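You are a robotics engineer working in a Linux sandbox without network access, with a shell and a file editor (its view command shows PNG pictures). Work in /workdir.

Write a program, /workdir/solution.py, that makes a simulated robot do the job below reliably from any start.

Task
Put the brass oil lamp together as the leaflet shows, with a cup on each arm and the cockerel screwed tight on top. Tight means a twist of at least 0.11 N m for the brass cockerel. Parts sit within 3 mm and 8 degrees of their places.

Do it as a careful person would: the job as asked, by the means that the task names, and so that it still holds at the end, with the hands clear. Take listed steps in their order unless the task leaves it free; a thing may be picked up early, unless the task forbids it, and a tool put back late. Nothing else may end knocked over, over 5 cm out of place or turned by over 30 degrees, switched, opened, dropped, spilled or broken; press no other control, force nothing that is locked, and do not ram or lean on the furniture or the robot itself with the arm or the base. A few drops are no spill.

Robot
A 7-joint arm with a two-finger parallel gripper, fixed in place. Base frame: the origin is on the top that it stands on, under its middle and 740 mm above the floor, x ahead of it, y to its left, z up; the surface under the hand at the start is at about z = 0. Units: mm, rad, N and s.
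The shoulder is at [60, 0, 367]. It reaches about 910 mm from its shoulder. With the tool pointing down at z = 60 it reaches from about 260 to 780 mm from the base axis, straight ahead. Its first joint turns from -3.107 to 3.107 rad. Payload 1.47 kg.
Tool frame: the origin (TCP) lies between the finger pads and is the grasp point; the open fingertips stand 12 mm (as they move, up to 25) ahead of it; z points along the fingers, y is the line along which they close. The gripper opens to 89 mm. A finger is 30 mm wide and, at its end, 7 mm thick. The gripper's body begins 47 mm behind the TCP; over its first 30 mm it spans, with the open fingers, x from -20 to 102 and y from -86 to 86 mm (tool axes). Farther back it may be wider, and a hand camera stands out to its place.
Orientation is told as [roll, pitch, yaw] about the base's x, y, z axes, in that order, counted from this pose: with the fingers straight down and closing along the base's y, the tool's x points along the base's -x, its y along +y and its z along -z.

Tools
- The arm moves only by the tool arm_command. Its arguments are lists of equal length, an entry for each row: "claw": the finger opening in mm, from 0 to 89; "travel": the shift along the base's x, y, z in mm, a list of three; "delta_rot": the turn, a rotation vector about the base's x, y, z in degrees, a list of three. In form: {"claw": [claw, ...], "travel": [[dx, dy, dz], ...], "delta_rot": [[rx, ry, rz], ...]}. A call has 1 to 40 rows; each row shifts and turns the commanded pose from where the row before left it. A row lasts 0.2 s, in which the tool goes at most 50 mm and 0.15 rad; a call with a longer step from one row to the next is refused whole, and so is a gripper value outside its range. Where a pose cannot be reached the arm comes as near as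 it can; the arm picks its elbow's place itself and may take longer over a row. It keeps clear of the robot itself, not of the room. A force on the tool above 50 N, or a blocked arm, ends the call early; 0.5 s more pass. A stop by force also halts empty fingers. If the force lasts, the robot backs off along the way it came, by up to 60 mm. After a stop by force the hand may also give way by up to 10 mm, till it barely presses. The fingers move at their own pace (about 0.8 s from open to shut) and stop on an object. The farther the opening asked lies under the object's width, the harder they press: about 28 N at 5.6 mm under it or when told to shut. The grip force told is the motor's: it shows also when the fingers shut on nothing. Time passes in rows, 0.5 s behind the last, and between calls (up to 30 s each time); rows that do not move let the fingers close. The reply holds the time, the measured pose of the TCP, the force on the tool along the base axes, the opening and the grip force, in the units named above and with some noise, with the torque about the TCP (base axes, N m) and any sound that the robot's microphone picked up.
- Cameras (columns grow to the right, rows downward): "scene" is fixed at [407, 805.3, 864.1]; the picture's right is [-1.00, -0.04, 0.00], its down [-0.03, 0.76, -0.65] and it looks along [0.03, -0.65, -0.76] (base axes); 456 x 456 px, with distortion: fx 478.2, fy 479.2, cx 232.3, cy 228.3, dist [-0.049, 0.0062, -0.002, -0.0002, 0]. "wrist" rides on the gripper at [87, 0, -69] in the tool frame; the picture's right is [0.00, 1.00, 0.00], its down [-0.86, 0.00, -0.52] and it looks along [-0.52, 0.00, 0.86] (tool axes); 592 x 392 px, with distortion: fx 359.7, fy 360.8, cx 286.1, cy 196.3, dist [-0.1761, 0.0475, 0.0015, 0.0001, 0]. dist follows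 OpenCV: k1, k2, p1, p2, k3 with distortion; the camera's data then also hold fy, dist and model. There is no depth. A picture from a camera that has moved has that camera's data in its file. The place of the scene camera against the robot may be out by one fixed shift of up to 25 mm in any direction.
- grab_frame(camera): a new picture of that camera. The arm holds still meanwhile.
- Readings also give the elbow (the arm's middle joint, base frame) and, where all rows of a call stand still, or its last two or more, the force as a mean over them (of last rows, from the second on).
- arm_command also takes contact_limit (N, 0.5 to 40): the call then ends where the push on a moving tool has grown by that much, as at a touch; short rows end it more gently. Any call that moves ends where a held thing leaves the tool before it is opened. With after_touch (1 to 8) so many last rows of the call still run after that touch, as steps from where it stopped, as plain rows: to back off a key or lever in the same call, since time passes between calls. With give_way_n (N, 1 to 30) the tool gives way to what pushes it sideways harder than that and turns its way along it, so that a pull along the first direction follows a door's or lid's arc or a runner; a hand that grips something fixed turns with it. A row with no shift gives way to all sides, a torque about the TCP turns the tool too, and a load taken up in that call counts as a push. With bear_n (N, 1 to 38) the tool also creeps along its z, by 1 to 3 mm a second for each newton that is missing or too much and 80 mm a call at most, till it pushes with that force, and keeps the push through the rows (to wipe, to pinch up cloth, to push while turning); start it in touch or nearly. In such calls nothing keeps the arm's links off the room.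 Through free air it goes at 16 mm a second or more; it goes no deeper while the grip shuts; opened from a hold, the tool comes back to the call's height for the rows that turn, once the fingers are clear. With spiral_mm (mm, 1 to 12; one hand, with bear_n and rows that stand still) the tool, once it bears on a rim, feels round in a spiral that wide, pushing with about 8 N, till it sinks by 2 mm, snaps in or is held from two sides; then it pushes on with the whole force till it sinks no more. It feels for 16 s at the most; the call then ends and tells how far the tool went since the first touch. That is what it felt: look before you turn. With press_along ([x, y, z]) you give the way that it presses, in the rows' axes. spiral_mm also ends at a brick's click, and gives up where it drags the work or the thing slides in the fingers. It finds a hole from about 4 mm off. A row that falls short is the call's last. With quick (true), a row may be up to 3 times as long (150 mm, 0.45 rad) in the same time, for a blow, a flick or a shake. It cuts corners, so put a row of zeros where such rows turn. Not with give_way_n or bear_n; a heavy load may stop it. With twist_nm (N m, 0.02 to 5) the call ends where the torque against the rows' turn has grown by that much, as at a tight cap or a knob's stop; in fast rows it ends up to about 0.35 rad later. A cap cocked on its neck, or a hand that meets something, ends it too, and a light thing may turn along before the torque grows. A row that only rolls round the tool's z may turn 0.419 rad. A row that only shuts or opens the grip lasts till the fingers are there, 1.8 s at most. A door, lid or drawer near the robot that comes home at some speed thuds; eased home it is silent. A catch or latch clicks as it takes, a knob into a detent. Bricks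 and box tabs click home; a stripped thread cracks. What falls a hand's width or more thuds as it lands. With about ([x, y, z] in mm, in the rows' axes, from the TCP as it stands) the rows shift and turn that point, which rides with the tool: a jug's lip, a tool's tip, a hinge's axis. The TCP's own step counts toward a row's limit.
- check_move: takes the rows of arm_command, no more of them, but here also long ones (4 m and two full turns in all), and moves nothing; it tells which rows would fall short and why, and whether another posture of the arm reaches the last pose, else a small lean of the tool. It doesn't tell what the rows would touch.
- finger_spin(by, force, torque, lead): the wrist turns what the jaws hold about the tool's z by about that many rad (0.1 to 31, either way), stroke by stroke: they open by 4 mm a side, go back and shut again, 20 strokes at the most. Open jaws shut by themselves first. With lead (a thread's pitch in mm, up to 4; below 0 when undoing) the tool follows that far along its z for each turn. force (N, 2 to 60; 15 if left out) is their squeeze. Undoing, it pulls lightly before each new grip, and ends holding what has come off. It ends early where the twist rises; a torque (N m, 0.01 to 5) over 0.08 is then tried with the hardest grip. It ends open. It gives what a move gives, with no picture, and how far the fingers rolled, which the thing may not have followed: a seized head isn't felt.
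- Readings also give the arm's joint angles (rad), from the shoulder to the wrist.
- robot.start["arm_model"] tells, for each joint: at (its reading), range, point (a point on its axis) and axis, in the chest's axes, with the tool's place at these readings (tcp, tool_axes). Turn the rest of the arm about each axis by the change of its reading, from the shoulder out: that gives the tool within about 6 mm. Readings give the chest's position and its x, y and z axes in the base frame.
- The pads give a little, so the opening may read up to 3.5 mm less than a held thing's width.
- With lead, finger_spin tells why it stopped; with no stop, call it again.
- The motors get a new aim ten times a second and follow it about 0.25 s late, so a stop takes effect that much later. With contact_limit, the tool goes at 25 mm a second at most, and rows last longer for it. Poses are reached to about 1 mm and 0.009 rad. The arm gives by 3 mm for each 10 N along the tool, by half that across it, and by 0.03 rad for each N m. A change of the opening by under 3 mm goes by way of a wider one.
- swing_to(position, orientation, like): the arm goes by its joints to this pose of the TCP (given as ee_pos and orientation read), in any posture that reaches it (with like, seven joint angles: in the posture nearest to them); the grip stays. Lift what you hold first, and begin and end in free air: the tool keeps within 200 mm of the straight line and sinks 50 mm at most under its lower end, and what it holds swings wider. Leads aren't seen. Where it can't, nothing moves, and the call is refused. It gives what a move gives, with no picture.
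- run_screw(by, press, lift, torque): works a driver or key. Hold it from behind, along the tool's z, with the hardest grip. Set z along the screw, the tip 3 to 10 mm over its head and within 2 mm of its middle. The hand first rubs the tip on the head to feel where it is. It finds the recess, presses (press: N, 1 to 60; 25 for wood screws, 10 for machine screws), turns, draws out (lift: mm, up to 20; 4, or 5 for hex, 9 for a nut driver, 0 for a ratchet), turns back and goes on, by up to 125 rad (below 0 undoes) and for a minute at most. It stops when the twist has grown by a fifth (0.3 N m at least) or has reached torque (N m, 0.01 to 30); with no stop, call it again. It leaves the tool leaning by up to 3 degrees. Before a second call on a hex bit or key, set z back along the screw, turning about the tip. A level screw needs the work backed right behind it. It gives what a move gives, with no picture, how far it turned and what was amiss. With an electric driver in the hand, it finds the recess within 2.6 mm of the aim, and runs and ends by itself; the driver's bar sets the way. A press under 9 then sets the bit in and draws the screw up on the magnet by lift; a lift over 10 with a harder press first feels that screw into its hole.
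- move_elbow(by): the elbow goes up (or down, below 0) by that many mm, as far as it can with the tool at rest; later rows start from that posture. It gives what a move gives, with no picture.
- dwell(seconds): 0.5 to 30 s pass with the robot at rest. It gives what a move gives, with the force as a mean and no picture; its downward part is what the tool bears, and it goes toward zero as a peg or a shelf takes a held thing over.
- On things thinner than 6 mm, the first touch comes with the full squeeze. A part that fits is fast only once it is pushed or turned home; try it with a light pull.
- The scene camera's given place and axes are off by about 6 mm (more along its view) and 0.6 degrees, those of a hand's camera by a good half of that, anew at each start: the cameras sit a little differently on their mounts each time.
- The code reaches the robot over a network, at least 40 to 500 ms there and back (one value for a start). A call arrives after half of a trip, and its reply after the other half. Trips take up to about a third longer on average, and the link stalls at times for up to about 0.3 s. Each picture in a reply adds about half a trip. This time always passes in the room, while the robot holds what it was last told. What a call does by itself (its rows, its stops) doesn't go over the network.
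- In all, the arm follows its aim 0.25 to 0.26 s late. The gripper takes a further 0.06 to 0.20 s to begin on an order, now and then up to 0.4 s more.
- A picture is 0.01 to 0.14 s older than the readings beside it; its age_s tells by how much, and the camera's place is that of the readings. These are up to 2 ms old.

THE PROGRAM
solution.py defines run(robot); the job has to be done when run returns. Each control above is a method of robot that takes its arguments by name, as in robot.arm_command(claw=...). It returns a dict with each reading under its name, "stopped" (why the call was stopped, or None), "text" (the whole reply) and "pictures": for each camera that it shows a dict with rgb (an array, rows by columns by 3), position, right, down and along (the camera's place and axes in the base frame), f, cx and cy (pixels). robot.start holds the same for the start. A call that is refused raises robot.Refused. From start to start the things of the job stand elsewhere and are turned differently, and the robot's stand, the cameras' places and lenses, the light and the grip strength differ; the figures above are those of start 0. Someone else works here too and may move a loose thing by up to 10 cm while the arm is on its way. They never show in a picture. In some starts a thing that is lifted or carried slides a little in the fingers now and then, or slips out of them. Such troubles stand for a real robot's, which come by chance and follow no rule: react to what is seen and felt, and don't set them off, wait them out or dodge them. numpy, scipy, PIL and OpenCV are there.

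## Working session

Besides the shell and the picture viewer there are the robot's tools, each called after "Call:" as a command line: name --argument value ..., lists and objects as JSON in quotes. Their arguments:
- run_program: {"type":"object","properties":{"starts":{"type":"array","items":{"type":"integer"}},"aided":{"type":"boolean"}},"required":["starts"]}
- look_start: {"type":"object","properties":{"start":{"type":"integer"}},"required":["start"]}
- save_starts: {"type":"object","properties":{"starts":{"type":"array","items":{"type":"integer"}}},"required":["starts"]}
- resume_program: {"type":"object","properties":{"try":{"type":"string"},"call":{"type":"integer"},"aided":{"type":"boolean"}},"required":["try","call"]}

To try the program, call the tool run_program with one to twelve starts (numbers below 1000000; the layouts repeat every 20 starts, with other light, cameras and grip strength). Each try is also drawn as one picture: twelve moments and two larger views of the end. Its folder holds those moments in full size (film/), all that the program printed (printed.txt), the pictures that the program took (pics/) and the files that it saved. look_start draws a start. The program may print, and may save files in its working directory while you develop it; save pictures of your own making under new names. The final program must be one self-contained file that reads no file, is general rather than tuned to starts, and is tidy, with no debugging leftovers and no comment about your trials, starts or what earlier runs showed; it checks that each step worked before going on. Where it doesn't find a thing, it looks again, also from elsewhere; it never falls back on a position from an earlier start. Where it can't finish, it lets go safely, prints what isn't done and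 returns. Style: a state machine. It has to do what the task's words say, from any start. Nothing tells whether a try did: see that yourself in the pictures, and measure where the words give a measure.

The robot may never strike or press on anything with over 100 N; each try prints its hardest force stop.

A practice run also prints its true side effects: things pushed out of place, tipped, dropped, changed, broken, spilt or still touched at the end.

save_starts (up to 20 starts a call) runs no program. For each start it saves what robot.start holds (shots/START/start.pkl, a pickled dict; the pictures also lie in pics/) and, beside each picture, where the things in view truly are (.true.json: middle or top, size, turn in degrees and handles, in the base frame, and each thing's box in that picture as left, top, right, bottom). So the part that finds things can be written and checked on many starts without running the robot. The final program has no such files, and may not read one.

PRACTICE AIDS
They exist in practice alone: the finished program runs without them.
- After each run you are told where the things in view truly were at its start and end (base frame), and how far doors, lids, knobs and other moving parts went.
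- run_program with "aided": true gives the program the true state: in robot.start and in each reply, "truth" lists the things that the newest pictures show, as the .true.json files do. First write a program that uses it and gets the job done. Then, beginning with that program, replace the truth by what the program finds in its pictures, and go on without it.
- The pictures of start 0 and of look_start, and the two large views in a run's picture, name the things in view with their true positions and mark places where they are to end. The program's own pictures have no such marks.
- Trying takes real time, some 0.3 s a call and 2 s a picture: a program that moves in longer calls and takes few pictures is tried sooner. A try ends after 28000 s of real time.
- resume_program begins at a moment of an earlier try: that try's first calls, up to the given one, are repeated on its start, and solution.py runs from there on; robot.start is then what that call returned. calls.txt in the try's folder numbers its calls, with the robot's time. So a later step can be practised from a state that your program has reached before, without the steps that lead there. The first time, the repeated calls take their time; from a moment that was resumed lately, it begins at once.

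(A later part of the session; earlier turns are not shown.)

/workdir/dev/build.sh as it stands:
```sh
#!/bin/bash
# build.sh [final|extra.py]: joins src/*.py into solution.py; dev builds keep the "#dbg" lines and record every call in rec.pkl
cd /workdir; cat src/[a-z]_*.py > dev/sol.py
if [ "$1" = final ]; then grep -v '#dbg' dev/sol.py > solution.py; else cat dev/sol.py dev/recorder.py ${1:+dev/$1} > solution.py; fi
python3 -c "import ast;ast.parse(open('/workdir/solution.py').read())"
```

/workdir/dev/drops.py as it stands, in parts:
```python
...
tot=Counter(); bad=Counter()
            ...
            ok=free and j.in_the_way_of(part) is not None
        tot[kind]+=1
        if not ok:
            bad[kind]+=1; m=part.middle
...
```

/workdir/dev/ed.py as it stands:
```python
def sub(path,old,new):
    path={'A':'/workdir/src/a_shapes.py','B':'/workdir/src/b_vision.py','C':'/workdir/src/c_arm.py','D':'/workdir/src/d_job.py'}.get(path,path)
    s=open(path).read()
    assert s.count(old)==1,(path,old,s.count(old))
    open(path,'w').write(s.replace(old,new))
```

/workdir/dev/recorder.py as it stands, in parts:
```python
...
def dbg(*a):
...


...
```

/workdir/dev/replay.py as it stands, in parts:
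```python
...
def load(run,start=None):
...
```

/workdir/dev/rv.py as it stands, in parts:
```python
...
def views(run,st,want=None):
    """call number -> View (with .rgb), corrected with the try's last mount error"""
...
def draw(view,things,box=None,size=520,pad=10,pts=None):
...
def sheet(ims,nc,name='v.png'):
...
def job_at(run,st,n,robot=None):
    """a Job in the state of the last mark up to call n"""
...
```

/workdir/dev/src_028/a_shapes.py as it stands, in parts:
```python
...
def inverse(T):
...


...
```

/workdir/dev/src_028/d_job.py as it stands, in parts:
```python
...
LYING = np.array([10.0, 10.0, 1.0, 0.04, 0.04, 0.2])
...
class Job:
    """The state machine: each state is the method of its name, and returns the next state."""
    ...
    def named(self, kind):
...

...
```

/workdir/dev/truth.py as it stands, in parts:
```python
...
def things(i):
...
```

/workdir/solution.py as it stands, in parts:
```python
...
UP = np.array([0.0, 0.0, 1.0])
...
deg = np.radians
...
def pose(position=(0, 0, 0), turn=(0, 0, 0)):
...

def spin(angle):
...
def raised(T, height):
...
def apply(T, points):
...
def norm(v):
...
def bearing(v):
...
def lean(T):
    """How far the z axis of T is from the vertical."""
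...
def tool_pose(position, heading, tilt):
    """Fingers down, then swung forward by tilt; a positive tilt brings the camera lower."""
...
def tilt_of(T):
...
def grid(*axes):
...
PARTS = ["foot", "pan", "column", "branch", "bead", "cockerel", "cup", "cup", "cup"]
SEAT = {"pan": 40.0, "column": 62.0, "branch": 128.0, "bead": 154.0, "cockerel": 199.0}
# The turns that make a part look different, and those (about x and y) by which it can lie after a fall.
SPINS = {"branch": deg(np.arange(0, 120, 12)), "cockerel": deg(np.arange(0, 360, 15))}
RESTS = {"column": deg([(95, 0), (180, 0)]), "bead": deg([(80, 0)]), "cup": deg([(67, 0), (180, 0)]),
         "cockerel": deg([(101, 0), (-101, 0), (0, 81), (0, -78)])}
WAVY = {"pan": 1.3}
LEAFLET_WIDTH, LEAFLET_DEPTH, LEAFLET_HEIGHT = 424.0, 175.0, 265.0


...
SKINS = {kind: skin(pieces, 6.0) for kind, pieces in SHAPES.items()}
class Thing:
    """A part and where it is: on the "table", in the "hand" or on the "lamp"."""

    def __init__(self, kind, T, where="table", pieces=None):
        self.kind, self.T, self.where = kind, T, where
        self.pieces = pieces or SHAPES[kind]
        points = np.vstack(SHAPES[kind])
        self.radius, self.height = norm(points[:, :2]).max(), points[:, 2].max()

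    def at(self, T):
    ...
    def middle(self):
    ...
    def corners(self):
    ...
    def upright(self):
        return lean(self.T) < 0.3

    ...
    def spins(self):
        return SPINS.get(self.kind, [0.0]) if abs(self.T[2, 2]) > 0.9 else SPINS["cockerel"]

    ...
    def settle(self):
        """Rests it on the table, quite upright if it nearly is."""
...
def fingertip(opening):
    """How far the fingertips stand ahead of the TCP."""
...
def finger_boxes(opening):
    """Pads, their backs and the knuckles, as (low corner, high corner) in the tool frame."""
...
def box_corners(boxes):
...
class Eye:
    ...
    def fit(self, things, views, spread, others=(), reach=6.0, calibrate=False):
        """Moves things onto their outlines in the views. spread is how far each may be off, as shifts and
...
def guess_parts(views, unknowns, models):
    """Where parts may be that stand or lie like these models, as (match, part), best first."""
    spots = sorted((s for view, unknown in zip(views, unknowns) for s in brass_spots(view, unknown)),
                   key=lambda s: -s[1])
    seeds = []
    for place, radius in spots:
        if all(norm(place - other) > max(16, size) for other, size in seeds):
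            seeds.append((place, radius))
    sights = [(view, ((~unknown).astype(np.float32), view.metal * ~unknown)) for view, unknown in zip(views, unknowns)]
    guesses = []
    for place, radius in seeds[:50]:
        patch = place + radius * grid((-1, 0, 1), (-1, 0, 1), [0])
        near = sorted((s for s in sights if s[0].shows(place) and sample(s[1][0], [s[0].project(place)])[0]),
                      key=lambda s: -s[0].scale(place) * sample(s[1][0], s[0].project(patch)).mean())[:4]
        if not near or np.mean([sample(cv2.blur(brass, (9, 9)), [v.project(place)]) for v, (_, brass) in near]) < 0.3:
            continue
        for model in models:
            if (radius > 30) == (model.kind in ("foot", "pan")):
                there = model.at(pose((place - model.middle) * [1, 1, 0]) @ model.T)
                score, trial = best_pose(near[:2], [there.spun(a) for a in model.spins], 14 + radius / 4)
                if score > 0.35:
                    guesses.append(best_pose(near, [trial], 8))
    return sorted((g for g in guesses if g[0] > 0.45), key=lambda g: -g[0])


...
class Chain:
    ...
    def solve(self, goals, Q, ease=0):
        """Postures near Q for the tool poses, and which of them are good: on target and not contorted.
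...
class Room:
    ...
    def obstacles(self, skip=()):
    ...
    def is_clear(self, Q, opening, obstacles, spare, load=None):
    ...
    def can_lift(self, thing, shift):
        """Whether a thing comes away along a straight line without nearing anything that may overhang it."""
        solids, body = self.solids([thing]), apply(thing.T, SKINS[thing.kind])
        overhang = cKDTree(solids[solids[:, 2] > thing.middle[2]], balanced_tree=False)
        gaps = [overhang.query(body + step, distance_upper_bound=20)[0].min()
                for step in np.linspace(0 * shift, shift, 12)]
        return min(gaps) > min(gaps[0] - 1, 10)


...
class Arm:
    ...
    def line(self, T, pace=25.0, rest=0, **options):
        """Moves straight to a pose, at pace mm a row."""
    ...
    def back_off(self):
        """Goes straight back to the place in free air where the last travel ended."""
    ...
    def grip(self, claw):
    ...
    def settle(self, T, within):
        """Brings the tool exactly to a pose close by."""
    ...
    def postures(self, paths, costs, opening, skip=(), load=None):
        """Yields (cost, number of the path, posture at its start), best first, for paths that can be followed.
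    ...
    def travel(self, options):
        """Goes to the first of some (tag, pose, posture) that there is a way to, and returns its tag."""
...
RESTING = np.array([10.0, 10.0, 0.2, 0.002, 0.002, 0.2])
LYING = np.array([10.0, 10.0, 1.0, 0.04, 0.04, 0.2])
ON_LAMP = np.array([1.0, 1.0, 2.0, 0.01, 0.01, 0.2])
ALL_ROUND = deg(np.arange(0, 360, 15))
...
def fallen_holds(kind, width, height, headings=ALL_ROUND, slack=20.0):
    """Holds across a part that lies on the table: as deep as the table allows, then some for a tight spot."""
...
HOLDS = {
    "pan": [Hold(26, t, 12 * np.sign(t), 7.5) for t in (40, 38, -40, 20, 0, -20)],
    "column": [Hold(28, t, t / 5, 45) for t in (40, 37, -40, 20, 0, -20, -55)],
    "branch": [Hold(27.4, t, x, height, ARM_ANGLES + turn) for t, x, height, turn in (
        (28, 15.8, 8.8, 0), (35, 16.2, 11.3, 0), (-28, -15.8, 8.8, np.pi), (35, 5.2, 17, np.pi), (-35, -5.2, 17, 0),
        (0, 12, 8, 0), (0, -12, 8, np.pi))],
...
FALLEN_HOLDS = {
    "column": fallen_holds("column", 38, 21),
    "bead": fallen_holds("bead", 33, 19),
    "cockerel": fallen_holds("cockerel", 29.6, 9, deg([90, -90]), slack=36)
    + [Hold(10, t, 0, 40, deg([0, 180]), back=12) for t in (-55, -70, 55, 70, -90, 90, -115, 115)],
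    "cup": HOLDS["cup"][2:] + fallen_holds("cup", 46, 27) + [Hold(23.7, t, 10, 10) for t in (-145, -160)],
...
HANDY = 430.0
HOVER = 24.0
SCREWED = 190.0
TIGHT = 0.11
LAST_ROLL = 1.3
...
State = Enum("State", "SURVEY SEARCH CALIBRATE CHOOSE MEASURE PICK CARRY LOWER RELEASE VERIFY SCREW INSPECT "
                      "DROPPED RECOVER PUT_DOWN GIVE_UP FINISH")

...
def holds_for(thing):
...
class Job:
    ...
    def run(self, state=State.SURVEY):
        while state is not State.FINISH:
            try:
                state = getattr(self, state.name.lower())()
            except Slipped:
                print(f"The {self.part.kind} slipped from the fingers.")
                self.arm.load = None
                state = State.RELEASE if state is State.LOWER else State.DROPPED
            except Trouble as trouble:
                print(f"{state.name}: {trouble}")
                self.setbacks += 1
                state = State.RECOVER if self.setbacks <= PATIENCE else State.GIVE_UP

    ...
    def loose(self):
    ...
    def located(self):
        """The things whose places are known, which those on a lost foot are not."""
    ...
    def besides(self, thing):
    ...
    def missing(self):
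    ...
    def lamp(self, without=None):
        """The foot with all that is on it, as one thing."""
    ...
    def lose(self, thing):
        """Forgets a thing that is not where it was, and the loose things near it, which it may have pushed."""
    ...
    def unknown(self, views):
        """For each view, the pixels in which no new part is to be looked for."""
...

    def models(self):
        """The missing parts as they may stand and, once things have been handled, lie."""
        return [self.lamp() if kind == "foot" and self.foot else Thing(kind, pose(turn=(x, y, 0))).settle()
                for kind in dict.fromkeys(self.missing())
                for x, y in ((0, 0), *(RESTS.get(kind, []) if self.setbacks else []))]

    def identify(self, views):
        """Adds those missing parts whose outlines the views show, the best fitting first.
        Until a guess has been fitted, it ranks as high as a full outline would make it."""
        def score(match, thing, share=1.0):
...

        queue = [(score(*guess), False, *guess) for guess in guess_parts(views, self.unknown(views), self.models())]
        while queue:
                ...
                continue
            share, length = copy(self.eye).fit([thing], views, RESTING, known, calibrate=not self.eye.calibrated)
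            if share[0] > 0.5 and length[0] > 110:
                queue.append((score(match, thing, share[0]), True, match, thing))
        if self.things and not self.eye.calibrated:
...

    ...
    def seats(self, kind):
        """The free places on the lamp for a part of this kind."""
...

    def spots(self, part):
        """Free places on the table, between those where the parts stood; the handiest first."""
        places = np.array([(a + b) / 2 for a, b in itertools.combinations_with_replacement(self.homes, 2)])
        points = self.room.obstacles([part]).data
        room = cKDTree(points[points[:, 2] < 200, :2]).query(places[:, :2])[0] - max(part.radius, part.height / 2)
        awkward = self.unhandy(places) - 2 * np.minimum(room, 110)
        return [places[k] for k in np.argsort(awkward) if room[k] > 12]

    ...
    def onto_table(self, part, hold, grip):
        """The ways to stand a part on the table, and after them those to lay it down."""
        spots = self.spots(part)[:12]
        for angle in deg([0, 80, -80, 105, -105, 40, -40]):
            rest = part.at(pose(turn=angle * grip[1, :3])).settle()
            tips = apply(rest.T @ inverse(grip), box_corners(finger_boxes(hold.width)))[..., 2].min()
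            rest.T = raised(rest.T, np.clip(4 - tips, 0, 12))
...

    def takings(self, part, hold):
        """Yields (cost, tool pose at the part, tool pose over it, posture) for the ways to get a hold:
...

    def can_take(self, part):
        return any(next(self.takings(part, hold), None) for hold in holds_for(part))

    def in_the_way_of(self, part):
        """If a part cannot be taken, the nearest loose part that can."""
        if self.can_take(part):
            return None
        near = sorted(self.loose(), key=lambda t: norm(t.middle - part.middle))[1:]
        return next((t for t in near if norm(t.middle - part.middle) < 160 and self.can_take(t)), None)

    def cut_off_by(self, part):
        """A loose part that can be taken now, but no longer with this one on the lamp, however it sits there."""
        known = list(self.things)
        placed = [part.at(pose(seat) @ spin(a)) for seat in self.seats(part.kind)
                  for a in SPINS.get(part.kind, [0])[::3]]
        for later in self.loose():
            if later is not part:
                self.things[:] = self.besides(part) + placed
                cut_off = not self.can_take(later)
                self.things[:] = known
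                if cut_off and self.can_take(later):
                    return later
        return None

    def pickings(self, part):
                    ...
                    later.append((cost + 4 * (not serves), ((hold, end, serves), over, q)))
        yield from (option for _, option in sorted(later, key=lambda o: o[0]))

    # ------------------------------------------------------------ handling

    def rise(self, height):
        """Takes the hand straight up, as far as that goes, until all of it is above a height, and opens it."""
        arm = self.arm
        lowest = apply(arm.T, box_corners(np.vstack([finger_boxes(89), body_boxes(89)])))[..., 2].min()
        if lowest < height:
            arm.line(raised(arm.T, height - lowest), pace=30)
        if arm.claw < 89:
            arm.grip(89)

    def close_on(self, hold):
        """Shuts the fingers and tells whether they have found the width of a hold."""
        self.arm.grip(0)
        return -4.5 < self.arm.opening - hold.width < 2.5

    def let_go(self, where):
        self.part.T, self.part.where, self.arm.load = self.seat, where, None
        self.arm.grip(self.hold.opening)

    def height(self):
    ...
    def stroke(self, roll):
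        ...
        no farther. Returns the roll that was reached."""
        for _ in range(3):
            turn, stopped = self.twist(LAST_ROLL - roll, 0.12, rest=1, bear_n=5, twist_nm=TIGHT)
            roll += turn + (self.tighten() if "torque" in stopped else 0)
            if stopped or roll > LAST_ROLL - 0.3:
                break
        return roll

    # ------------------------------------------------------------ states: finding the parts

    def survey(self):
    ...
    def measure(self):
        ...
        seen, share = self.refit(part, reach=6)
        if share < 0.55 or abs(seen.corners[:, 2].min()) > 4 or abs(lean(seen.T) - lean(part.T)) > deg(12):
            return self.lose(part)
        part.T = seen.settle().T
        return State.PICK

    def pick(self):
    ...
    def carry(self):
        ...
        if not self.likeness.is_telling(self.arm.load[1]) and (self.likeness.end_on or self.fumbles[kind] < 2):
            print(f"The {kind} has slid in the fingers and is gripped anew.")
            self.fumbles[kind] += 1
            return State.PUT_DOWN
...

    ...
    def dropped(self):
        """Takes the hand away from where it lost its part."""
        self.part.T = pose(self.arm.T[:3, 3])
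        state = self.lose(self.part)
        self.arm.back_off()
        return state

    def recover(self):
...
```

```bash
cd /workdir/dev && export OMP_NUM_THREADS=1 OPENBLAS_NUM_THREADS=1; python - <<'E'
from ed import sub
# --- shapes
sub('A','''         "cockerel": deg([(101, 0), (-101, 0), (0, 81), (0, -78)])}
''','''         "cockerel": deg([(101, 0), (-101, 0), (0, 81), (0, -78)])}
PROPS = {kind: [deg(angle) * np.array(axis) for angle in range(12, 180 if kind in RESTS else 50, 30)
                for axis in ((1, 0), (-1, 0), (0, 1), (0, -1))[:4 if kind in SPINS else 1]] for kind in PARTS[1:]}
''')
sub('A','''# The turns that make a part look different, and those (about x and y) by which it can lie after a fall.
''','''# The turns that make a part look different, and those (about x and y) by which it can lie or lean after a fall.
''')
sub('A','''is: on the "table", in the "hand" or on the "lamp"."""''','''is: on the "table", in the "hand" or on the "lamp". A guess may also be "propped"."""''')
sub('A','return lean(self.T) < 0.3','return lean(self.T) < 0.06')
sub('A','abs(self.T[2, 2]) > 0.9 else','abs(self.T[2, 2]) > 0.99 else')
# --- vision
sub('B','''"""Where parts may be that stand or lie like these models, as (match, part), best first."""''','''"""Where parts may be, as (match, part), best first. models(place) gives the parts that may be at a place."""''')
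sub('B','for model in models:','for model in models(place):')
# --- arm
sub('C','''        """Whether a thing comes away along a straight line without nearing anything that may overhang it."""
        solids, body = self.solids([thing]), apply(thing.T, SKINS[thing.kind])
''','''        """Whether a thing comes away along a straight line without nearing anything that may overhang it.
        Straight up, it may brush past other loose parts."""
        yielding = [t for t in self.things if t.where == "table" and t.kind != "foot" and norm(shift[:2]) < 1]
        solids, body = self.solids([thing, *yielding]), apply(thing.T, SKINS[thing.kind])
''')
# --- job
sub('D','''ON_LAMP = np.array(''','''PROPPED = np.array([10.0, 10.0, 5.0, 0.2, 0.2, 0.2])
ON_LAMP = np.array(''')
sub('D','''    "column": fallen_holds("column", 38, 21),
    "bead": fallen_holds("bead", 33, 19),
''','''    "pan": HOLDS["pan"][::-1],
    "column": fallen_holds("column", 38, 21) + HOLDS["column"],
    "branch": HOLDS["branch"][::-1],
    "bead": fallen_holds("bead", 33, 19) + HOLDS["bead"],
''')
sub('D','''(-55, -70, 55, 70, -90, 90, -115, 115)],''','''(-55, -70, 55, 70, -90, 90, -115, 115)] + HOLDS["cockerel"],''')
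sub('D','"DROPPED RECOVER PUT_DOWN','"DROPPED SHOVE RECOVER PUT_DOWN')
sub('D','''                self.arm.load = None
                state = State.RELEASE if state is State.LOWER else State.DROPPED
''','''                self.part.T, self.arm.load = self.arm.T @ self.likeness.grip, None
                state = State.RELEASE if state is State.LOWER else State.DROPPED
''')
sub('D','''    def models(self):
        """The missing parts as they may stand and, once things have been handled, lie."""
        return [self.lamp() if kind == "foot" and self.foot else Thing(kind, pose(turn=(x, y, 0))).settle()
                for kind in dict.fromkeys(self.missing())
                for x, y in ((0, 0), *(RESTS.get(kind, []) if self.setbacks else []))]
''','''    def models(self, place):
        """The missing parts as they may stand at a place and, once things have been handled, lie or lean there."""
        crowded = any(norm((place - t.position)[:2]) < t.radius + 60 for t in self.located())
        models = []
        for kind in dict.fromkeys(self.missing()):
            models.append(self.lamp() if kind == "foot" and self.foot else Thing(kind, pose()))
            for where, turns, may_be in (("table", RESTS, self.setbacks), ("propped", PROPS, self.hold and crowded)):
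                models += [Thing(kind, pose(turn=(x, y, 0)), where).settle() for x, y in turns.get(kind, []) if may_be]
        return models

    def is_propped(self, thing):
        """Whether a thing so placed would touch both the table and something else."""
        gap = self.room.obstacles().query(apply(thing.T, SKINS[thing.kind]))[0].min()
        return abs(thing.corners[:, 2].min()) < 4 and gap < 6
''')
sub('D','self.unknown(views), self.models())]','self.unknown(views), self.models)]')
sub('D','''            share, length = copy(self.eye).fit([thing], views, RESTING, known, calibrate=not self.eye.calibrated)
''','''            flat = thing.where == "table"
            share, length = copy(self.eye).fit([thing], views, RESTING if flat else PROPPED, known,
                                               calibrate=not self.eye.calibrated)
''')
sub('D','''            if share[0] > 0.5 and length[0] > 110:
''','''            if length[0] > 110 and (share[0] > 0.5 if flat else share[0] > 0.65 and self.is_propped(thing)):
''')
sub('D','''    def spots(self, part):
        """Free places on the table, between those where the parts stood; the handiest first."""
        places = np.array([(a + b) / 2 for a, b in itertools.combinations_with_replacement(self.homes, 2)])
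        points = self.room.obstacles([part]).data
        room = cKDTree(points[points[:, 2] < 200, :2]).query(places[:, :2])[0] - max(part.radius, part.height / 2)
''','''    def room_for(self, part, places):
        """How much room a part would have round it at places on the table."""
        points = self.room.obstacles([part]).data
        return cKDTree(points[points[:, 2] < 200, :2]).query(places[:, :2])[0] - max(part.radius, part.height / 2)

    def spots(self, part):
        """Free places on the table, between those where the parts stood; the handiest first."""
        places = np.array([(a + b) / 2 for a, b in itertools.combinations_with_replacement(self.homes, 2)])
        room = self.room_for(part, places)
''')
sub('D','''        """The ways to stand a part on the table, and after them those to lay it down."""
        spots = self.spots(part)[:12]
        for angle in deg([0, 80, -80, 105, -105, 40, -40]):
            rest = part.at(pose(turn=angle * grip[1, :3])).settle()
''','''        """The ways to stand a part on the table, as upright as may be, and after them those to lay it down."""
        spots = self.spots(part)[:12]
        angles = deg([7, 14, 80, 105, 40] if part.kind in RESTS else [7, 14, 21, 28])
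        for angle in sorted([0, *angles, *-angles], key=lambda a: [0, *angles].index(abs(a))):
            rest = part.at(pose(turn=angle * grip[1, :3])).settle()
''')
sub('D','''        angles = deg([7, 14, 80, 105, 40] if part.kind in RESTS else [7, 14, 21, 28])
        for angle in sorted([0, *angles, *-angles], key=lambda a: [0, *angles].index(abs(a))):
''','''        for angle in deg([0, 7, -7, 14, -14] + ([80, -80, 105, -105, 40, -40] if part.kind in RESTS else [24, -24])):
''')
sub('D','''    def can_take(self, part):
        return any(next(self.takings(part, hold), None) for hold in holds_for(part))

    def in_the_way_of(self, part):
        """If a part cannot be taken, the nearest loose part that can."""
        if self.can_take(part):
            return None
        near = sorted(self.loose(), key=lambda t: norm(t.middle - part.middle))[1:]
        return next((t for t in near if norm(t.middle - part.middle) < 160 and self.can_take(t)), None)
''','''    def can_take(self, part, among=None):
        """Whether there is a way to take a part, as things stand or among other things."""
        known, self.things[:] = list(self.things), among or self.things
        found = any(next(self.takings(part, hold), None) for hold in holds_for(part))
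        self.things[:] = known
        return found

    def in_the_way_of(self, part):
        """If a part cannot be taken, a loose part that can, and without which it could."""
        if self.can_take(part):
            return None
        near = [t for t in self.loose() if 0 < norm(t.middle - part.middle) < 200]
        return next((t for t in near if self.can_take(part, self.besides(t)) and self.can_take(t)), None)
''')
sub('D','''        known = list(self.things)
        placed = [part.at(pose(seat) @ spin(a)) for seat in self.seats(part.kind)
                  for a in SPINS.get(part.kind, [0])[::3]]
        for later in self.loose():
            if later is not part:
                self.things[:] = self.besides(part) + placed
                cut_off = not self.can_take(later)
                self.things[:] = known
                if cut_off and self.can_take(later):
                    return later
        return None
''','''        then = self.besides(part) + [Thing(part.kind, pose(seat) @ spin(a), "lamp") for seat in self.seats(part.kind)
                                     for a in SPINS.get(part.kind, [0])[::3]]
        return next((t for t in self.loose() if t in then and not self.can_take(t, then) and self.can_take(t)), None)
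''')
sub('D','''        yield from (option for _, option in sorted(later, key=lambda o: o[0]))
''','''        yield from (option for _, option in sorted(later, key=lambda o: o[0]))

    def shovings(self, part):
        """Yields (tool poses along the push, tool pose over its start, posture) for the ways to push a part
        with the shut fingers to where it has more room."""
        ways = np.array([spin(side)[:3, 0] for side in ALL_ROUND])
        goals, tips = part.middle + SHOVE * ways, box_corners(finger_boxes(0))
        gains = self.room_for(part, goals).clip(max=60) - self.room_for(part, part.middle[None]).clip(max=30)
        pushes, costs = [], []
        for way, goal, gain in zip(ways[gains > 8], goals[gains > 8], gains[gains > 8]):
            behind = part.middle + (((part.corners - part.middle) @ way).min() - 22) * way
            for turn, tilt in deg(grid((0, 90, 180, 270), (0, 25, -25, -50))):
                T = tool_pose(behind, bearing(way) + turn, tilt) @ pose(-fingertip(0) * UP)
                T = raised(T, 5 - apply(T, tips)[..., 2].min())
                pushes.append(np.linspace(T, pose((SHOVE + 10) * way) @ T, 6))
                costs.append(abs(tilt) + (SHOVE - gain) / 20 + norm(goal - self.centre) / 200)
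        paths, others = [(raised(push[0], 80), push[0]) for push in pushes], self.room.obstacles([part])
        for _, k, q in self.arm.postures(paths, costs, 0):
            Q, reached = self.arm.chain.solve(pushes[k], [q] * len(pushes[k]))
            if reached.all() and self.room.is_clear(Q, 0, others, 0):
                yield pushes[k], paths[k][0], q
''')
sub('D','''HOVER = 24.0
''','''HOVER = 24.0
SHOVE = 55.0
''')
sub('D','''        if share < 0.55 or abs(seen.corners[:, 2].min()) > 4 or abs(lean(seen.T) - lean(part.T)) > deg(12):
            return self.lose(part)
        part.T = seen.settle().T
        return State.PICK
''','''        as_thought = abs(lean(seen.T) - lean(part.T)) < deg(12)
        if share < (0.55 if as_thought else 0.8) or abs(seen.corners[:, 2].min()) > 4:
            return self.lose(part)
        part.T = seen.settle().T
        return State.PICK if self.can_take(part) else State.SHOVE
''')
sub('D','''            print(f"The {kind} has slid in the fingers and is gripped anew.")
''','''            self.arm.grip(0)
            print(f"The {kind} has slid in the fingers and is gripped anew.")
''')
sub('D','''        """Takes the hand away from where it lost its part."""
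        self.part.T = pose(self.arm.T[:3, 3])
        state = self.lose(self.part)
        self.arm.back_off()
        return state
''','''        """Takes the hand away from where it lost its part, unless that may have fallen onto its seat."""
        part = self.part
        if self.foot in self.things and any(norm((part.position - seat)[:2]) < 6 for seat in self.seats(part.kind)):
            self.seat = pose(part.position) @ spin(bearing(part.T[:2, 0]))
            return State.RELEASE
        state = self.lose(part)
        self.arm.back_off()
        return state

    def shove(self):
        """Gently pushes a part a little way along the table, since it cannot be gripped where it lies."""
        arm, self.doubt = self.arm, True
        arm.grip(0)
        push = arm.travel(self.shovings(self.part))
        if not arm.line(push[0], pace=5, rest=1, contact_limit=5):
            arm.line(push[-1], pace=4, contact_limit=4)
            arm.line(push[0], pace=8)
        arm.back_off()
        return self.lose(self.part)
''')
E
./build.sh; python lint.py; cp final_028.py ../solution.py
python - <<'E'
s=open('drops.py').read()
s=s.replace("""        tot[kind]+=1
""","""        for _ in range(3):
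            if ok: break
            t0=time.time(); j.arm.grip(0)
            try: push=j.arm.travel(j.shovings(part))
            except Trouble: break
            finally: j.rise(200)
            d=(push[-1]-push[0])[:3,3]; part.T=pose(d*.7)@part.T; ok=j.can_take(part); print('  shove',seed,kind,round(np.degrees(tilt_of(push[0]))),ok,round(time.time()-t0),flush=True)
        tot[kind]+=1
""")
open('drops.py','w').write(s)
E
(timeout 550 python drops.py "range(0,20)" > a.txt 2>&1 &  timeout 550 python drops.py "range(20,40)" > b.txt 2>&1; wait); cat a.txt b.txt
```

```text
unused __getattr__ 1844
unused local run {'_log', '_marks'}
[1283, 1307, 1322, 1461, 1501, 1516, 1648, 1865, 1868, 1869] 1914 ['dbg', 'dbg', 'dbg', 'dbg', 'checkpoint', 'dbg', 'dbg', 'dbg', 'dbg', 'dbg', 'dbg', 'dbg', 'dbg', 'dbg', 'dbg', 'dbg', 'dbg', 'dbg', 'dbg', 'dbg', 'dbg', 'dbg', 'dbg', 'dbg', 'dbg', 'dbg', 'dbg', 'dbg', 'dbg', 'dbg', 'dbg', 'dbg', 'dbg', 'dbg', 'dbg', 'dbg', 'dbg', 'dbg', 'dbg', 'dbg', 'dbg', 'dbg', 'dbg', 'dbg', 'dbg', 'open(', 'dbg', 'checkpoint', 'open(', 'open(']
3 cup lean 67 foot 279 leaf -318 plate 0 r 172 
  shove 5 cup 25 False 3
  shove 5 cup 25 True 1
  shove 6 cockerel 25 True 2
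  shove 7 cup 25 True 2
9 cockerel lean 101 foot 321 leaf -463 plate 13 r 219 
  shove 10 cockerel 25 False 1
  shove 10 cockerel 25 False 1
10 cockerel lean 81 foot 158 leaf -280 plate 39 r 184 
  shove 12 cockerel 25 False 2
  shove 12 cockerel 0 True 1
  shove 15 bead 0 True 2
  shove 16 bead 25 False 2
  shove 16 bead 25 True 1
18 cup lean 67 foot 268 leaf -170 plate 727 r 887 
{'pan': 19, 'column': 19, 'branch': 19, 'bead': 19, 'cockerel': 19, 'cup': 57} {'cup': 2, 'cockerel': 2}
24 cup lean 67 foot 80 leaf -123 plate 385 r 525 
  shove 26 branch 25 True 2
  shove 32 cup 25 True 2
  shove 37 cockerel 25 False 2
  shove 37 cockerel 25 True 1
38 cup lean 67 foot 301 leaf -119 plate 756 r 921 
39 bead lean 80 foot 83 leaf -169 plate 241 r 456 
{'pan': 19, 'column': 19, 'branch': 19, 'bead': 19, 'cockerel': 19, 'cup': 57} {'cup': 2, 'bead': 1}
```

```bash
cd /workdir/dev && export OMP_NUM_THREADS=1 OPENBLAS_NUM_THREADS=1; python - <<'E'
from ed import sub
sub('D','''            for turn, tilt in deg(grid((0, 90, 180, 270), (0, 25, -25, -50))):
                T = tool_pose(behind, bearing(way) + turn, tilt) @ pose(-fingertip(0) * UP)
''','''            for turn, tilt, aside in grid(ALL_ROUND[::6], deg([0, 25, -25, -50]), (0, 9, -9)):
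                T = tool_pose(behind + aside * np.cross(UP, way), bearing(way) + turn, tilt) @ pose(-fingertip(0) * UP)
''')
sub('D','costs.append(abs(tilt) + (SHOVE - gain) / 20 +','costs.append(abs(tilt) + (abs(aside) + SHOVE - gain) / 20 +')
E
cat > dropnear.py <<'E'


_carry, _dropped_once = Job.carry, Counter()


def _practice_drop(self):
    """Practice only: lets each kind of part fall once beside the lamp or on another part."""
    part, arm = self.part, self.arm
    rng = np.random.default_rng(int(arm.reading["clock"] * 10))
    if _dropped_once[part.kind] >= 1:
        return _carry(self)
    _dropped_once[part.kind] += 1
    poses = []
    for _ in range(12):
        r = rng.uniform(*{"pan": (95, 120), "branch": (100, 125)}.get(part.kind, (74, 88)))
        a = rng.uniform(0, 6.28)
        place = self.foot.position + (r * np.cos(a), r * np.sin(a), 45 if part.kind == "pan" else 78)
        poses += [pose(place) @ spin(h) @ inverse(arm.load[1]) for h in ALL_ROUND[::2]]
    try:
        arm.travel((None, poses[k], q) for _, k, q in arm.postures([(T, T) for T in poses], rng.uniform(0, 2, len(poses)), self.hold.opening, load=arm.load))
    except NoWay:
        return _carry(self)
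    part.T, arm.load = arm.T @ arm.load[1], None
    arm.grip(self.hold.opening)
    dbg("PRACTICE DROP", arm.T[:3, 3])
    print("drop", part.kind)
    self.setbacks = 0
    return State.DROPPED


_shove = Job.shove


def _noting_shove(self):
    print("shove")
    return _shove(self)


Job.carry, Job.shove = _practice_drop, _noting_shove
E
./build.sh dropnear.py; python drops.py "[24,39]"
```

```text
24 cup lean 67 foot 80 leaf -123 plate 385 r 525 
  shove 39 bead 25 True 4
{'pan': 2, 'column': 2, 'branch': 2, 'bead': 2, 'cockerel': 2, 'cup': 6} {'cup': 1}
```

Call:
run_program --starts '[0,4,5,6,7,8]'

```text
start 0: the program ran to its end; ended at 1119 s after 583 calls; force stops 0; side effects: none; picture: runs/031_start0/film.png
truly, at the start (base frame, mm): lamp foot middle [400.0, 88.0, 102.0], turned 104.0 degrees; drip pan middle [523.0, 231.0, 11.0], turned 47.0 degrees; tall column middle [601.0, 126.0, 33.0], turned 163.0 degrees; three-armed branch middle [251.0, -61.0, 13.0], turned -41.0 degrees; oil cup middle [697.0, 349.0, 17.0], turned 46.0 degrees; oil cup middle [527.0, 13.0, 17.0], turned -149.0 degrees; oil cup middle [353.0, 331.0, 17.0], turned 155.0 degrees; round bead middle [287.0, -232.0, 18.0], turned -165.0 degrees; brass cockerel middle [282.0, 173.0, 34.0], turned 57.0 degrees; leaflet middle [614.0, -100.0, 133.0], turned -135.0 degrees
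truly, at the end (base frame, mm): lamp foot middle [400.0, 88.0, 102.0], turned 104.0 degrees; drip pan middle [400.0, 88.0, 51.0], turned 64.0 degrees; tall column middle [400.0, 88.0, 95.0], turned -101.0 degrees; three-armed branch middle [416.0, 92.0, 141.0], turned -77.0 degrees; oil cup middle [356.0, 134.0, 155.0], turned -38.0 degrees; oil cup middle [462.0, 103.0, 155.0], turned -160.0 degrees; oil cup middle [382.0, 26.0, 155.0], turned -20.0 degrees; round bead middle [400.0, 88.0, 172.0], turned 72.0 degrees; brass cockerel middle [401.0, 88.0, 224.0], turned 178.0 degrees; leaflet middle [614.0, -100.0, 133.0], turned -135.0 degrees
drop pan
Looking for the pan.
drop column
Looking for the column.
The column has slid in the fingers and is gripped anew.
drop branch
Looking for the branch.
drop bead
Looking for the bead.
Looking for the bead.
drop cockerel
Looking for the cockerel.
drop cup
Looking for the cup.
The lamp is assembled.

start 4: the program ran to its end; ended at 1043 s after 539 calls; force stops 0; side effects: none; picture: runs/031_start4/film.png
truly, at the start (base frame, mm): lamp foot middle [445.0, 104.0, 102.0], turned 32.0 degrees; drip pan middle [649.0, 230.0, 11.0], turned 24.0 degrees; tall column middle [322.0, 56.0, 33.0], turned -121.0 degrees; three-armed branch middle [378.0, -91.0, 13.0], turned -168.0 degrees; oil cup middle [430.0, 317.0, 17.0], turned 15.0 degrees; oil cup middle [559.0, 437.0, 17.0], turned 156.0 degrees; oil cup middle [735.0, 375.0, 17.0], turned 6.0 degrees; round bead middle [514.0, -36.0, 18.0], turned 110.0 degrees; brass cockerel middle [222.0, 18.0, 34.0], turned -152.0 degrees
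truly, at the end (base frame, mm): lamp foot middle [445.0, 99.0, 102.0], turned 31.0 degrees; drip pan middle [445.0, 98.0, 51.0], turned -83.0 degrees; tall column middle [445.0, 98.0, 95.0], turned -162.0 degrees; three-armed branch middle [441.0, 83.0, 141.0], turned 166.0 degrees; oil cup middle [429.0, 36.0, 155.0], turned -23.0 degrees; oil cup middle [506.0, 116.0, 155.0], turned 177.0 degrees; oil cup middle [399.0, 143.0, 155.0], turned 48.0 degrees; round bead middle [445.0, 99.0, 172.0], turned 9.0 degrees; brass cockerel middle [446.0, 97.0, 224.0], turned 122.0 degrees
drop pan
Looking for the pan.
drop column
Looking for the column.
drop branch
Looking for the branch.
drop bead
Looking for the bead.
drop cockerel
Looking for the cockerel.
drop cup
Looking for the cup.
The lamp is assembled.

start 5: the program ran to its end; ended at 1163 s after 604 calls; force stops 0; side effects: none; picture: runs/031_start5/film.png
truly, at the start (base frame, mm): lamp foot middle [390.0, 198.0, 102.0], turned 65.0 degrees; drip pan middle [587.0, 111.0, 11.0], turned -44.0 degrees; tall column middle [455.0, 311.0, 33.0], turned -57.0 degrees; three-armed branch middle [242.0, -170.0, 13.0], turned 117.0 degrees; oil cup middle [502.0, -11.0, 17.0], turned -37.0 degrees; oil cup middle [675.0, 280.0, 17.0], turned 48.0 degrees; oil cup middle [752.0, 355.0, 17.0], turned 125.0 degrees; round bead middle [339.0, 52.0, 18.0], turned -150.0 degrees; brass cockerel middle [367.0, -25.0, 34.0], turned 74.0 degrees
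truly, at the end (base frame, mm): lamp foot middle [390.0, 198.0, 102.0], turned 65.0 degrees; drip pan middle [390.0, 197.0, 51.0], turned -21.0 degrees; tall column middle [390.0, 197.0, 95.0], turned -71.0 degrees; three-armed branch middle [398.0, 184.0, 141.0], turned -148.0 degrees; oil cup middle [326.0, 197.0, 155.0], turned -77.0 degrees; oil cup middle [420.0, 255.0, 155.0], turned -8.0 degrees; oil cup middle [423.0, 144.0, 155.0], turned 23.0 degrees; round bead middle [389.0, 197.0, 172.0], turned -146.0 degrees; brass cockerel middle [391.0, 198.0, 224.0], turned -170.0 degrees
drop pan
Looking for the pan.
drop column
Looking for the column.
shove
Looking for the column.
shove
Looking for the column.
drop branch
Looking for the branch.
drop bead
Looking for the bead.
shove
Looking for the bead.
drop cockerel
Looking for the cockerel.
drop cup
Looking for the cup.
The cup slipped from the fingers.
Looking for the cup.
The lamp is assembled.

start 6: the program ran to its end; ended at 784 s after 197 calls; force stops 0; side effects: none; picture: runs/031_start6/film.png
truly, at the start (base frame, mm): lamp foot middle [444.0, 51.0, 102.0], turned -122.0 degrees; drip pan middle [747.0, 166.0, 11.0], turned -16.0 degrees; tall column middle [536.0, 159.0, 33.0], turned -123.0 degrees; three-armed branch middle [257.0, -98.0, 13.0], turned 113.0 degrees; oil cup middle [776.0, 394.0, 17.0], turned 119.0 degrees; oil cup middle [491.0, 241.0, 17.0], turned -28.0 degrees; oil cup middle [678.0, 374.0, 17.0], turned 52.0 degrees; round bead middle [360.0, 133.0, 18.0], turned -143.0 degrees; brass cockerel middle [146.0, -241.0, 34.0], turned -126.0 degrees; leaflet middle [565.0, -173.0, 133.0], turned -126.0 degrees
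truly, at the end (base frame, mm): lamp foot middle [444.0, 51.0, 102.0], turned -122.0 degrees; drip pan middle [331.0, 36.0, 12.0], turned 129.0 degrees; tall column middle [536.0, 159.0, 33.0], turned -123.0 degrees; three-armed branch middle [257.0, -98.0, 13.0], turned 113.0 degrees; oil cup middle [776.0, 394.0, 17.0], turned 119.0 degrees; oil cup middle [491.0, 241.0, 17.0], turned -28.0 degrees; oil cup middle [678.0, 374.0, 17.0], turned 52.0 degrees; round bead middle [360.0, 133.0, 18.0], turned -143.0 degrees; brass cockerel middle [146.0, -241.0, 34.0], turned -126.0 degrees; leaflet middle [565.0, -173.0, 133.0], turned -126.0 degrees
drop pan
Looking for the pan.
Looking for the pan.
Looking for the pan.
Looking for the pan.
Looking for the pan.
Looking for the pan.
Looking for the pan.
Looking for the pan.
Looking for the pan.
Looking for the pan.
Looking for the pan.
Looking for the pan.
Looking for the pan.
Looking for the pan.
Looking for the pan.
Not on the lamp: pan, column, branch, bead, cockerel, cup, cup, cup.
The cockerel is not screwed tight.

start 7: the program ran to its end; ended at 2034 s after 764 calls; force stops 0; side effects: none; picture: runs/031_start7/film.png
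truly, at the start (base frame, mm): lamp foot middle [409.0, 169.0, 102.0], turned -147.0 degrees; drip pan middle [645.0, 190.0, 11.0], turned -142.0 degrees; tall column middle [530.0, 32.0, 33.0], turned 5.0 degrees; three-armed branch middle [351.0, -106.0, 13.0], turned -130.0 degrees; oil cup middle [538.0, 279.0, 17.0], turned 157.0 degrees; oil cup middle [681.0, 352.0, 17.0], turned -56.0 degrees; oil cup middle [822.0, 342.0, 17.0], turned -126.0 degrees; round bead middle [377.0, 36.0, 18.0], turned -149.0 degrees; brass cockerel middle [291.0, 93.0, 34.0], turned -133.0 degrees; leaflet middle [648.0, -104.0, 133.0], turned -130.0 degrees
truly, at the end (base frame, mm): lamp foot middle [399.0, 177.0, 102.0], turned -158.0 degrees; drip pan middle [399.0, 177.0, 51.0], turned -133.0 degrees; tall column middle [399.0, 177.0, 95.0], turned -48.0 degrees; three-armed branch middle [415.0, 174.0, 141.0], turned -103.0 degrees; oil cup middle [380.0, 239.0, 155.0], turned 117.0 degrees; oil cup middle [461.0, 163.0, 155.0], turned -5.0 degrees; oil cup middle [331.0, 151.0, 17.0], turned -110.0 degrees; round bead middle [399.0, 176.0, 172.0], turned -168.0 degrees; brass cockerel middle [401.0, 177.0, 224.0], turned -169.0 degrees; leaflet middle [648.0, -104.0, 133.0], turned -130.0 degrees
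The pan slipped from the fingers.
Looking for the pan.
drop pan
Looking for the pan.
drop column
Looking for the column.
drop branch
Looking for the branch.
drop bead
Looking for the bead.
drop cockerel
Looking for the cockerel.
Looking for the cockerel.
drop cup
Looking for the cup.
shove
Looking for the cup.
shove
SHOVE: no clear way
shove
SHOVE: no clear way
shove
SHOVE: no clear way
Looking for the foot.
shove
SHOVE: no clear way
shove
SHOVE: no clear way
shove
SHOVE: no clear way
shove
SHOVE: no clear way
shove
SHOVE: no clear way
shove
SHOVE: no clear way
shove
SHOVE: no clear way
shove
SHOVE: no clear way
shove
SHOVE: no clear way
Not on the lamp: cup.
The cockerel is tight.

start 8: the program ran to its end; ended at 1122 s after 562 calls; force stops 0; side effects: none; picture: runs/031_start8/film.png
truly, at the start (base frame, mm): lamp foot middle [356.0, 201.0, 102.0], turned -121.0 degrees; drip pan middle [596.0, 211.0, 11.0], turned 39.0 degrees; tall column middle [365.0, -94.0, 33.0], turned -87.0 degrees; three-armed branch middle [483.0, 52.0, 13.0], turned 41.0 degrees; oil cup middle [452.0, 383.0, 17.0], turned 111.0 degrees; oil cup middle [743.0, 444.0, 17.0], turned 119.0 degrees; oil cup middle [783.0, 348.0, 17.0], turned 97.0 degrees; round bead middle [320.0, 26.0, 18.0], turned -115.0 degrees; brass cockerel middle [216.0, -212.0, 34.0], turned -114.0 degrees
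truly, at the end (base frame, mm): lamp foot middle [356.0, 202.0, 102.0], turned -121.0 degrees; drip pan middle [357.0, 202.0, 51.0], turned 60.0 degrees; tall column middle [357.0, 202.0, 95.0], turned -16.0 degrees; three-armed branch middle [357.0, 186.0, 141.0], turned 180.0 degrees; oil cup middle [301.0, 234.0, 155.0], turned 119.0 degrees; oil cup middle [356.0, 138.0, 155.0], turned -44.0 degrees; oil cup middle [412.0, 234.0, 155.0], turned -38.0 degrees; round bead middle [356.0, 202.0, 172.0], turned -20.0 degrees; brass cockerel middle [355.0, 201.0, 224.0], turned 9.0 degrees
drop pan
Looking for the pan.
drop column
Looking for the column.
drop branch
Looking for the branch.
The branch slipped from the fingers.
Looking for the branch.
Looking for the bead.
drop bead
Looking for the bead.
drop cockerel
Looking for the cockerel.
The cockerel has slid in the fingers and is gripped anew.
Looking for the cockerel.
The cup slipped from the fingers.
Looking for the cup.
The lamp is assembled.
```

```bash
cd /workdir && cp dev/final_028.py solution.py; sed -n '/PRACTICE/,$p' runs/031_start6/log.txt | awk '!/guess/ || ++n<7' | cut -c1-150 | head -32; echo; tac runs/031_start7/log.txt | sed '/PRACTICE/q' | tac | grep -v guess | cut -c1-150 | head -48
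```

```text
[46] PRACTICE DROP [343.4  29.2  77.6]
[46] DROPPED pan 103.7
[47] SEARCH pan 104.7
[55]   guess pan [331.45  37.32   0.08] 0.0 0.9 [0.88] [1652.]
[55]   guess bead [360.45 130.75  -0.39] 6.0 0.83 [0.77] [330.]
[55]   guess bead [360.42 132.85   0.09] 0.0 0.8 [0.74] [327.]
[55]   guess bead [360.47 134.21  35.31] 175.0 0.81 [0.81] [328.]
[55]   guess branch [272.04 -91.09  -0.11] 0.0 0.73 [0.6] [925.]
[55]   guess branch [272.03 -91.08  -0.13] 0.0 0.72 [0.59] [921.]
[55] CHOOSE pan 119.8
[55] MEASURE pan 119.8
[59] [0.51] [329.7   39.49  -0.46] 0.1 -0.5333035126427685
[59] SEARCH pan 144.3
[65] CHOOSE pan 159.4
[65] MEASURE pan 159.4
[69] [0.49] [330.26  39.44  -0.47] 0.1 -0.5412977978159044
[69] SEARCH pan 186.9
[75] CHOOSE pan 202.3
[75] MEASURE pan 202.3
[79] [0.46] [329.29  39.67  -0.49] 0.1 -0.5538608594930469
[79] SEARCH pan 224.6
[85] CHOOSE pan 239.3
[85] MEASURE pan 239.3
[89] [0.5] [328.82  39.32  -0.48] 0.1 -0.550386394066618
[89] SEARCH pan 265.9
[95] CHOOSE pan 281.1
[95] MEASURE pan 281.1
[99] [0.51] [329.23  39.21  -0.48] 0.1 -0.5434819841550077
[99] SEARCH pan 308.9
[105] CHOOSE pan 324.2
[105] MEASURE pan 324.2
[109] [0.5] [329.58  39.63  -0.46] 0.1 -0.5196909828148125

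[461] PRACTICE DROP [320.  202.6 115.5]
[461] DROPPED cup 1117.5
[462] SEARCH cup 1118.6
[472] CHOOSE cup 1135.5
[472] MEASURE cup 1135.5
[477] [0.94] [680.82 352.41  -0.2 ] 0.0 -0.20417920436145398
[477] PICK cup 1166.9
[479]   sees cup [0.97] [226.] [-0.17 -0.48  0.48] 0.2
[479] [680.71 352.37  -0.06] (46, 15) heading [88. 15.] True [0.44 1.08 0.02 1.11 0.29 0.85 1.88]
[481] None [-0.09  0.38  0.66]
[482]   sees cup [0.96] [291.] [-0.08 -0.46  0.26] 0.0
[483] width 45.0 27.9 [0.0, 0.3, 0.9] [-0.01, -0.03, 0.0]
[486] in hand 45.0 [0. 0. 0.] [ 0. -0. -0.] 0.71
[486] CARRY cup 1181.5
[487] over [473.01 168.8  137.72] 45.0 -210.0 [0.3  0.21 0.   2.12 0.23 1.   0.69]
[488] in hand 45.0 [0. 0. 0.] [ 0. -0. -0.] 0.54
[488]   sees foot [0.76] [785.] [ 0.06 -0.33 -0.27] 0.4
[488] LOWER cup 1186.8
[491]   None [0.38 0.47 4.73] [0.9, -0.5, -1.4]
[492]   stopped in row 6:  [ 0.68 -0.23  0.23] [-0.3, -0.5, 0.6]
[492] RELEASE cup 1197.1
[495] VERIFY cup 1202.5
[499] lamp [0.76] [408.68 169.87  -0.03] [-0.33  0.04 -0.  ]
[499] cup [0.87] [ 65.36  -0.6  137.25] [ 0.65 -1.18 -2.12]
[499] branch [0.89] [  0.12  -0.17 127.89] [-0.26  0.11  0.06]
[499] CHOOSE cup 1207.7
[499] MEASURE cup 1207.7
[503] [0.94] [537.77 279.14  -0.18] 0.0 -0.1818391476829837
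[503] PICK cup 1231.5
[505]   sees cup [0.98] [223.] [ 0.07 -0.29 -0.15] 0.1
[505] [537.79 279.07  -0.06] (46, 15) heading [-61.  15.] True [ 0.6   0.66  0.    1.85 -0.41  0.7  -1.14]
[507] None [ 0.64 -0.57 -0.54]
[508]   sees cup [0.97] [288.] [ 0.05 -0.14  0.07] 0.1
[509] width 45.3 27.2 [0.1, -0.8, 0.0] [0.01, -0.03, 0.01]
[512] in hand 44.7 [ 0. -0. -0.] [ 0. -0. -0.] 0.67
[512] CARRY cup 1246.8
[514] over [377.98 225.7  137.78] 44.7 -90.0 [ 0.66  0.04  0.06  2.33 -0.24  0.96 -0.7 ]
[515] in hand 44.7 [ 0. -0. -0.] [ 0. -0. -0.] 0.72
[515]   sees foot [0.7] [819.] [0.48 0.61 0.54] 0.6
[515] LOWER cup 1252.6
[517]   None [0.2  0.25 3.91] [0.1, 0.2, -0.7]
[518]   stopped in row 5:  [ 0.   -0.05  0.41] [1.0, 0.7, -0.2]
[518] RELEASE cup 1261.4
[521] VERIFY cup 1266.9
[525] lamp [0.72] [409.32 169.91  -0.13] [ 0.48  0.07 -0.  ]
[525] branch [0.9] [  0.18  -0.41 127.56] [0.1  0.06 0.03]
[525] cup [0.79] [-31.32  55.35 137.86] [-0.39  0.95 -2.47]
[525] CHOOSE cup 1272.1
```

```bash
cd /workdir/dev; export OMP_NUM_THREADS=1 OPENBLAS_NUM_THREADS=1; sed -n '/^\[525\] MEAS/,$p' ../runs/031_start7/log.txt | grep -v guess | cut -c1-110 | head -22; python - <<'E'
from rv import *
sol.dbg=lambda *a:None
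L=load(31,7)
for i in range(531,542):
    n,k,r=L[i]
    if isinstance(r,dict) and 'ee_pos' in r: print(i,n,r['ee_pos'],r['ft_force'],r['stopped'])
V,_=views(31,6,range(55,60)); j=job_at(31,6,55); p=j.named('pan')
ims=[draw(v,[p],size=420,pad=40) for v in V.values()]
for sp in (RESTING,LYING,PROPPED):
    t=p.at(p.T); print(j.eye.fit([t],list(V.values()),sp,j.besides(p)),t.position,np.degrees(lean(t.T)),t.corners[:,2].min())
V,_=views(31,7,range(526,560)); print(list(V))
for n,ks in ((532,list(V)[:2]),(556,list(V)[6:8])):
    j=job_at(31,7,n); print(j.part.position,j.part.middle,np.degrees(lean(j.part.T)))
    ims+=[draw(V[k],[j.part],size=420,pad=90) for k in ks]
sheet(ims,3)
E
```

```text
[525] MEASURE cup 1272.1
[531] [0.99] [332.09 195.89  -0.03] 0.0 -0.03301276545702388
[531] SHOVE cup 1291.4
[538] SEARCH cup 1327.0
[548] CHOOSE cup 1345.3
[548] VERIFY cup 1345.3
[552] lamp [0.75] [409.13 169.81  -0.04] [ 0.05 -0.07 -0.  ]
[552] branch [0.92] [  0.54  -0.05 127.72] [ 0.26 -0.25 -0.03]
[552] CHOOSE cup 1354.1
[552] MEASURE cup 1354.1
[566] [0.92] [336.04 150.36  -0.26] 1.1 -0.4804512294298503
[566] SHOVE cup 1395.0
[567] TROUBLE no clear way
[567] RECOVER cup 1404.1
[570] CHOOSE cup 1417.3
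[570] VERIFY cup 1417.3
[574] lamp [0.75] [408.72 169.89   0.02] [-0.39  0.04  0.  ]
[574] branch [0.9] [  0.64   0.23 127.86] [ 0.22 -0.7   0.62]
[574] CHOOSE cup 1422.7
[574] MEASURE cup 1422.7
[582] [0.97] [335.95 150.53  -0.17] 0.0 -0.17623328667713192
[582] SHOVE cup 1448.5
532 arm_command [317.5, 187.6, 131.5] [0.6, -0.8, 0.4] None
533 swing_to [244.7, 244.6, 163.5] [0.0, -0.2, -0.7] None
534 swing_to [325.5, 244.4, 113.2] [0.0, -0.1, 0.5] None
535 arm_command [324.6, 244.2, 33.0] [0.7, 0.2, -0.1] None
536 arm_command [306.9, 181.3, 33.5] [-0.2, 0.7, 0.1] None
537 arm_command [325.1, 244.4, 33.6] [0.7, -0.2, 0.3] None
538 arm_command [325.8, 243.0, 114.8] [-0.1, 0.2, 0.3] None
539 arm_command [326.0, 243.7, 122.6] [-0.2, 0.3, 0.5] None
540 arm_command [326.0, 243.7, 122.3] [0.3, -0.7, -0.6] None
541 swing_to [224.1, 225.8, 176.5] [-0.4, -0.6, 0.3] None
(array([0.62]), array([1649.])) [331.1   38.29  -0.22] 0.054461634461385314 -0.26439658175455283
(array([0.62]), array([1625.])) [330.82  38.36  -1.61] 3.450993234985775 -4.440629414857779
(array([0.6]), array([1649.])) [330.61  38.27  -2.18] 3.446119904959112 -5.005587482544336
[528, 531, 543, 546, 548, 550, 552, 556]
[332.09 195.89   0.  ] [332.09 195.89  17.  ] 0.0
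[336.75 154.35   1.75] [336.94 151.86  18.56] 8.457578361789816
```

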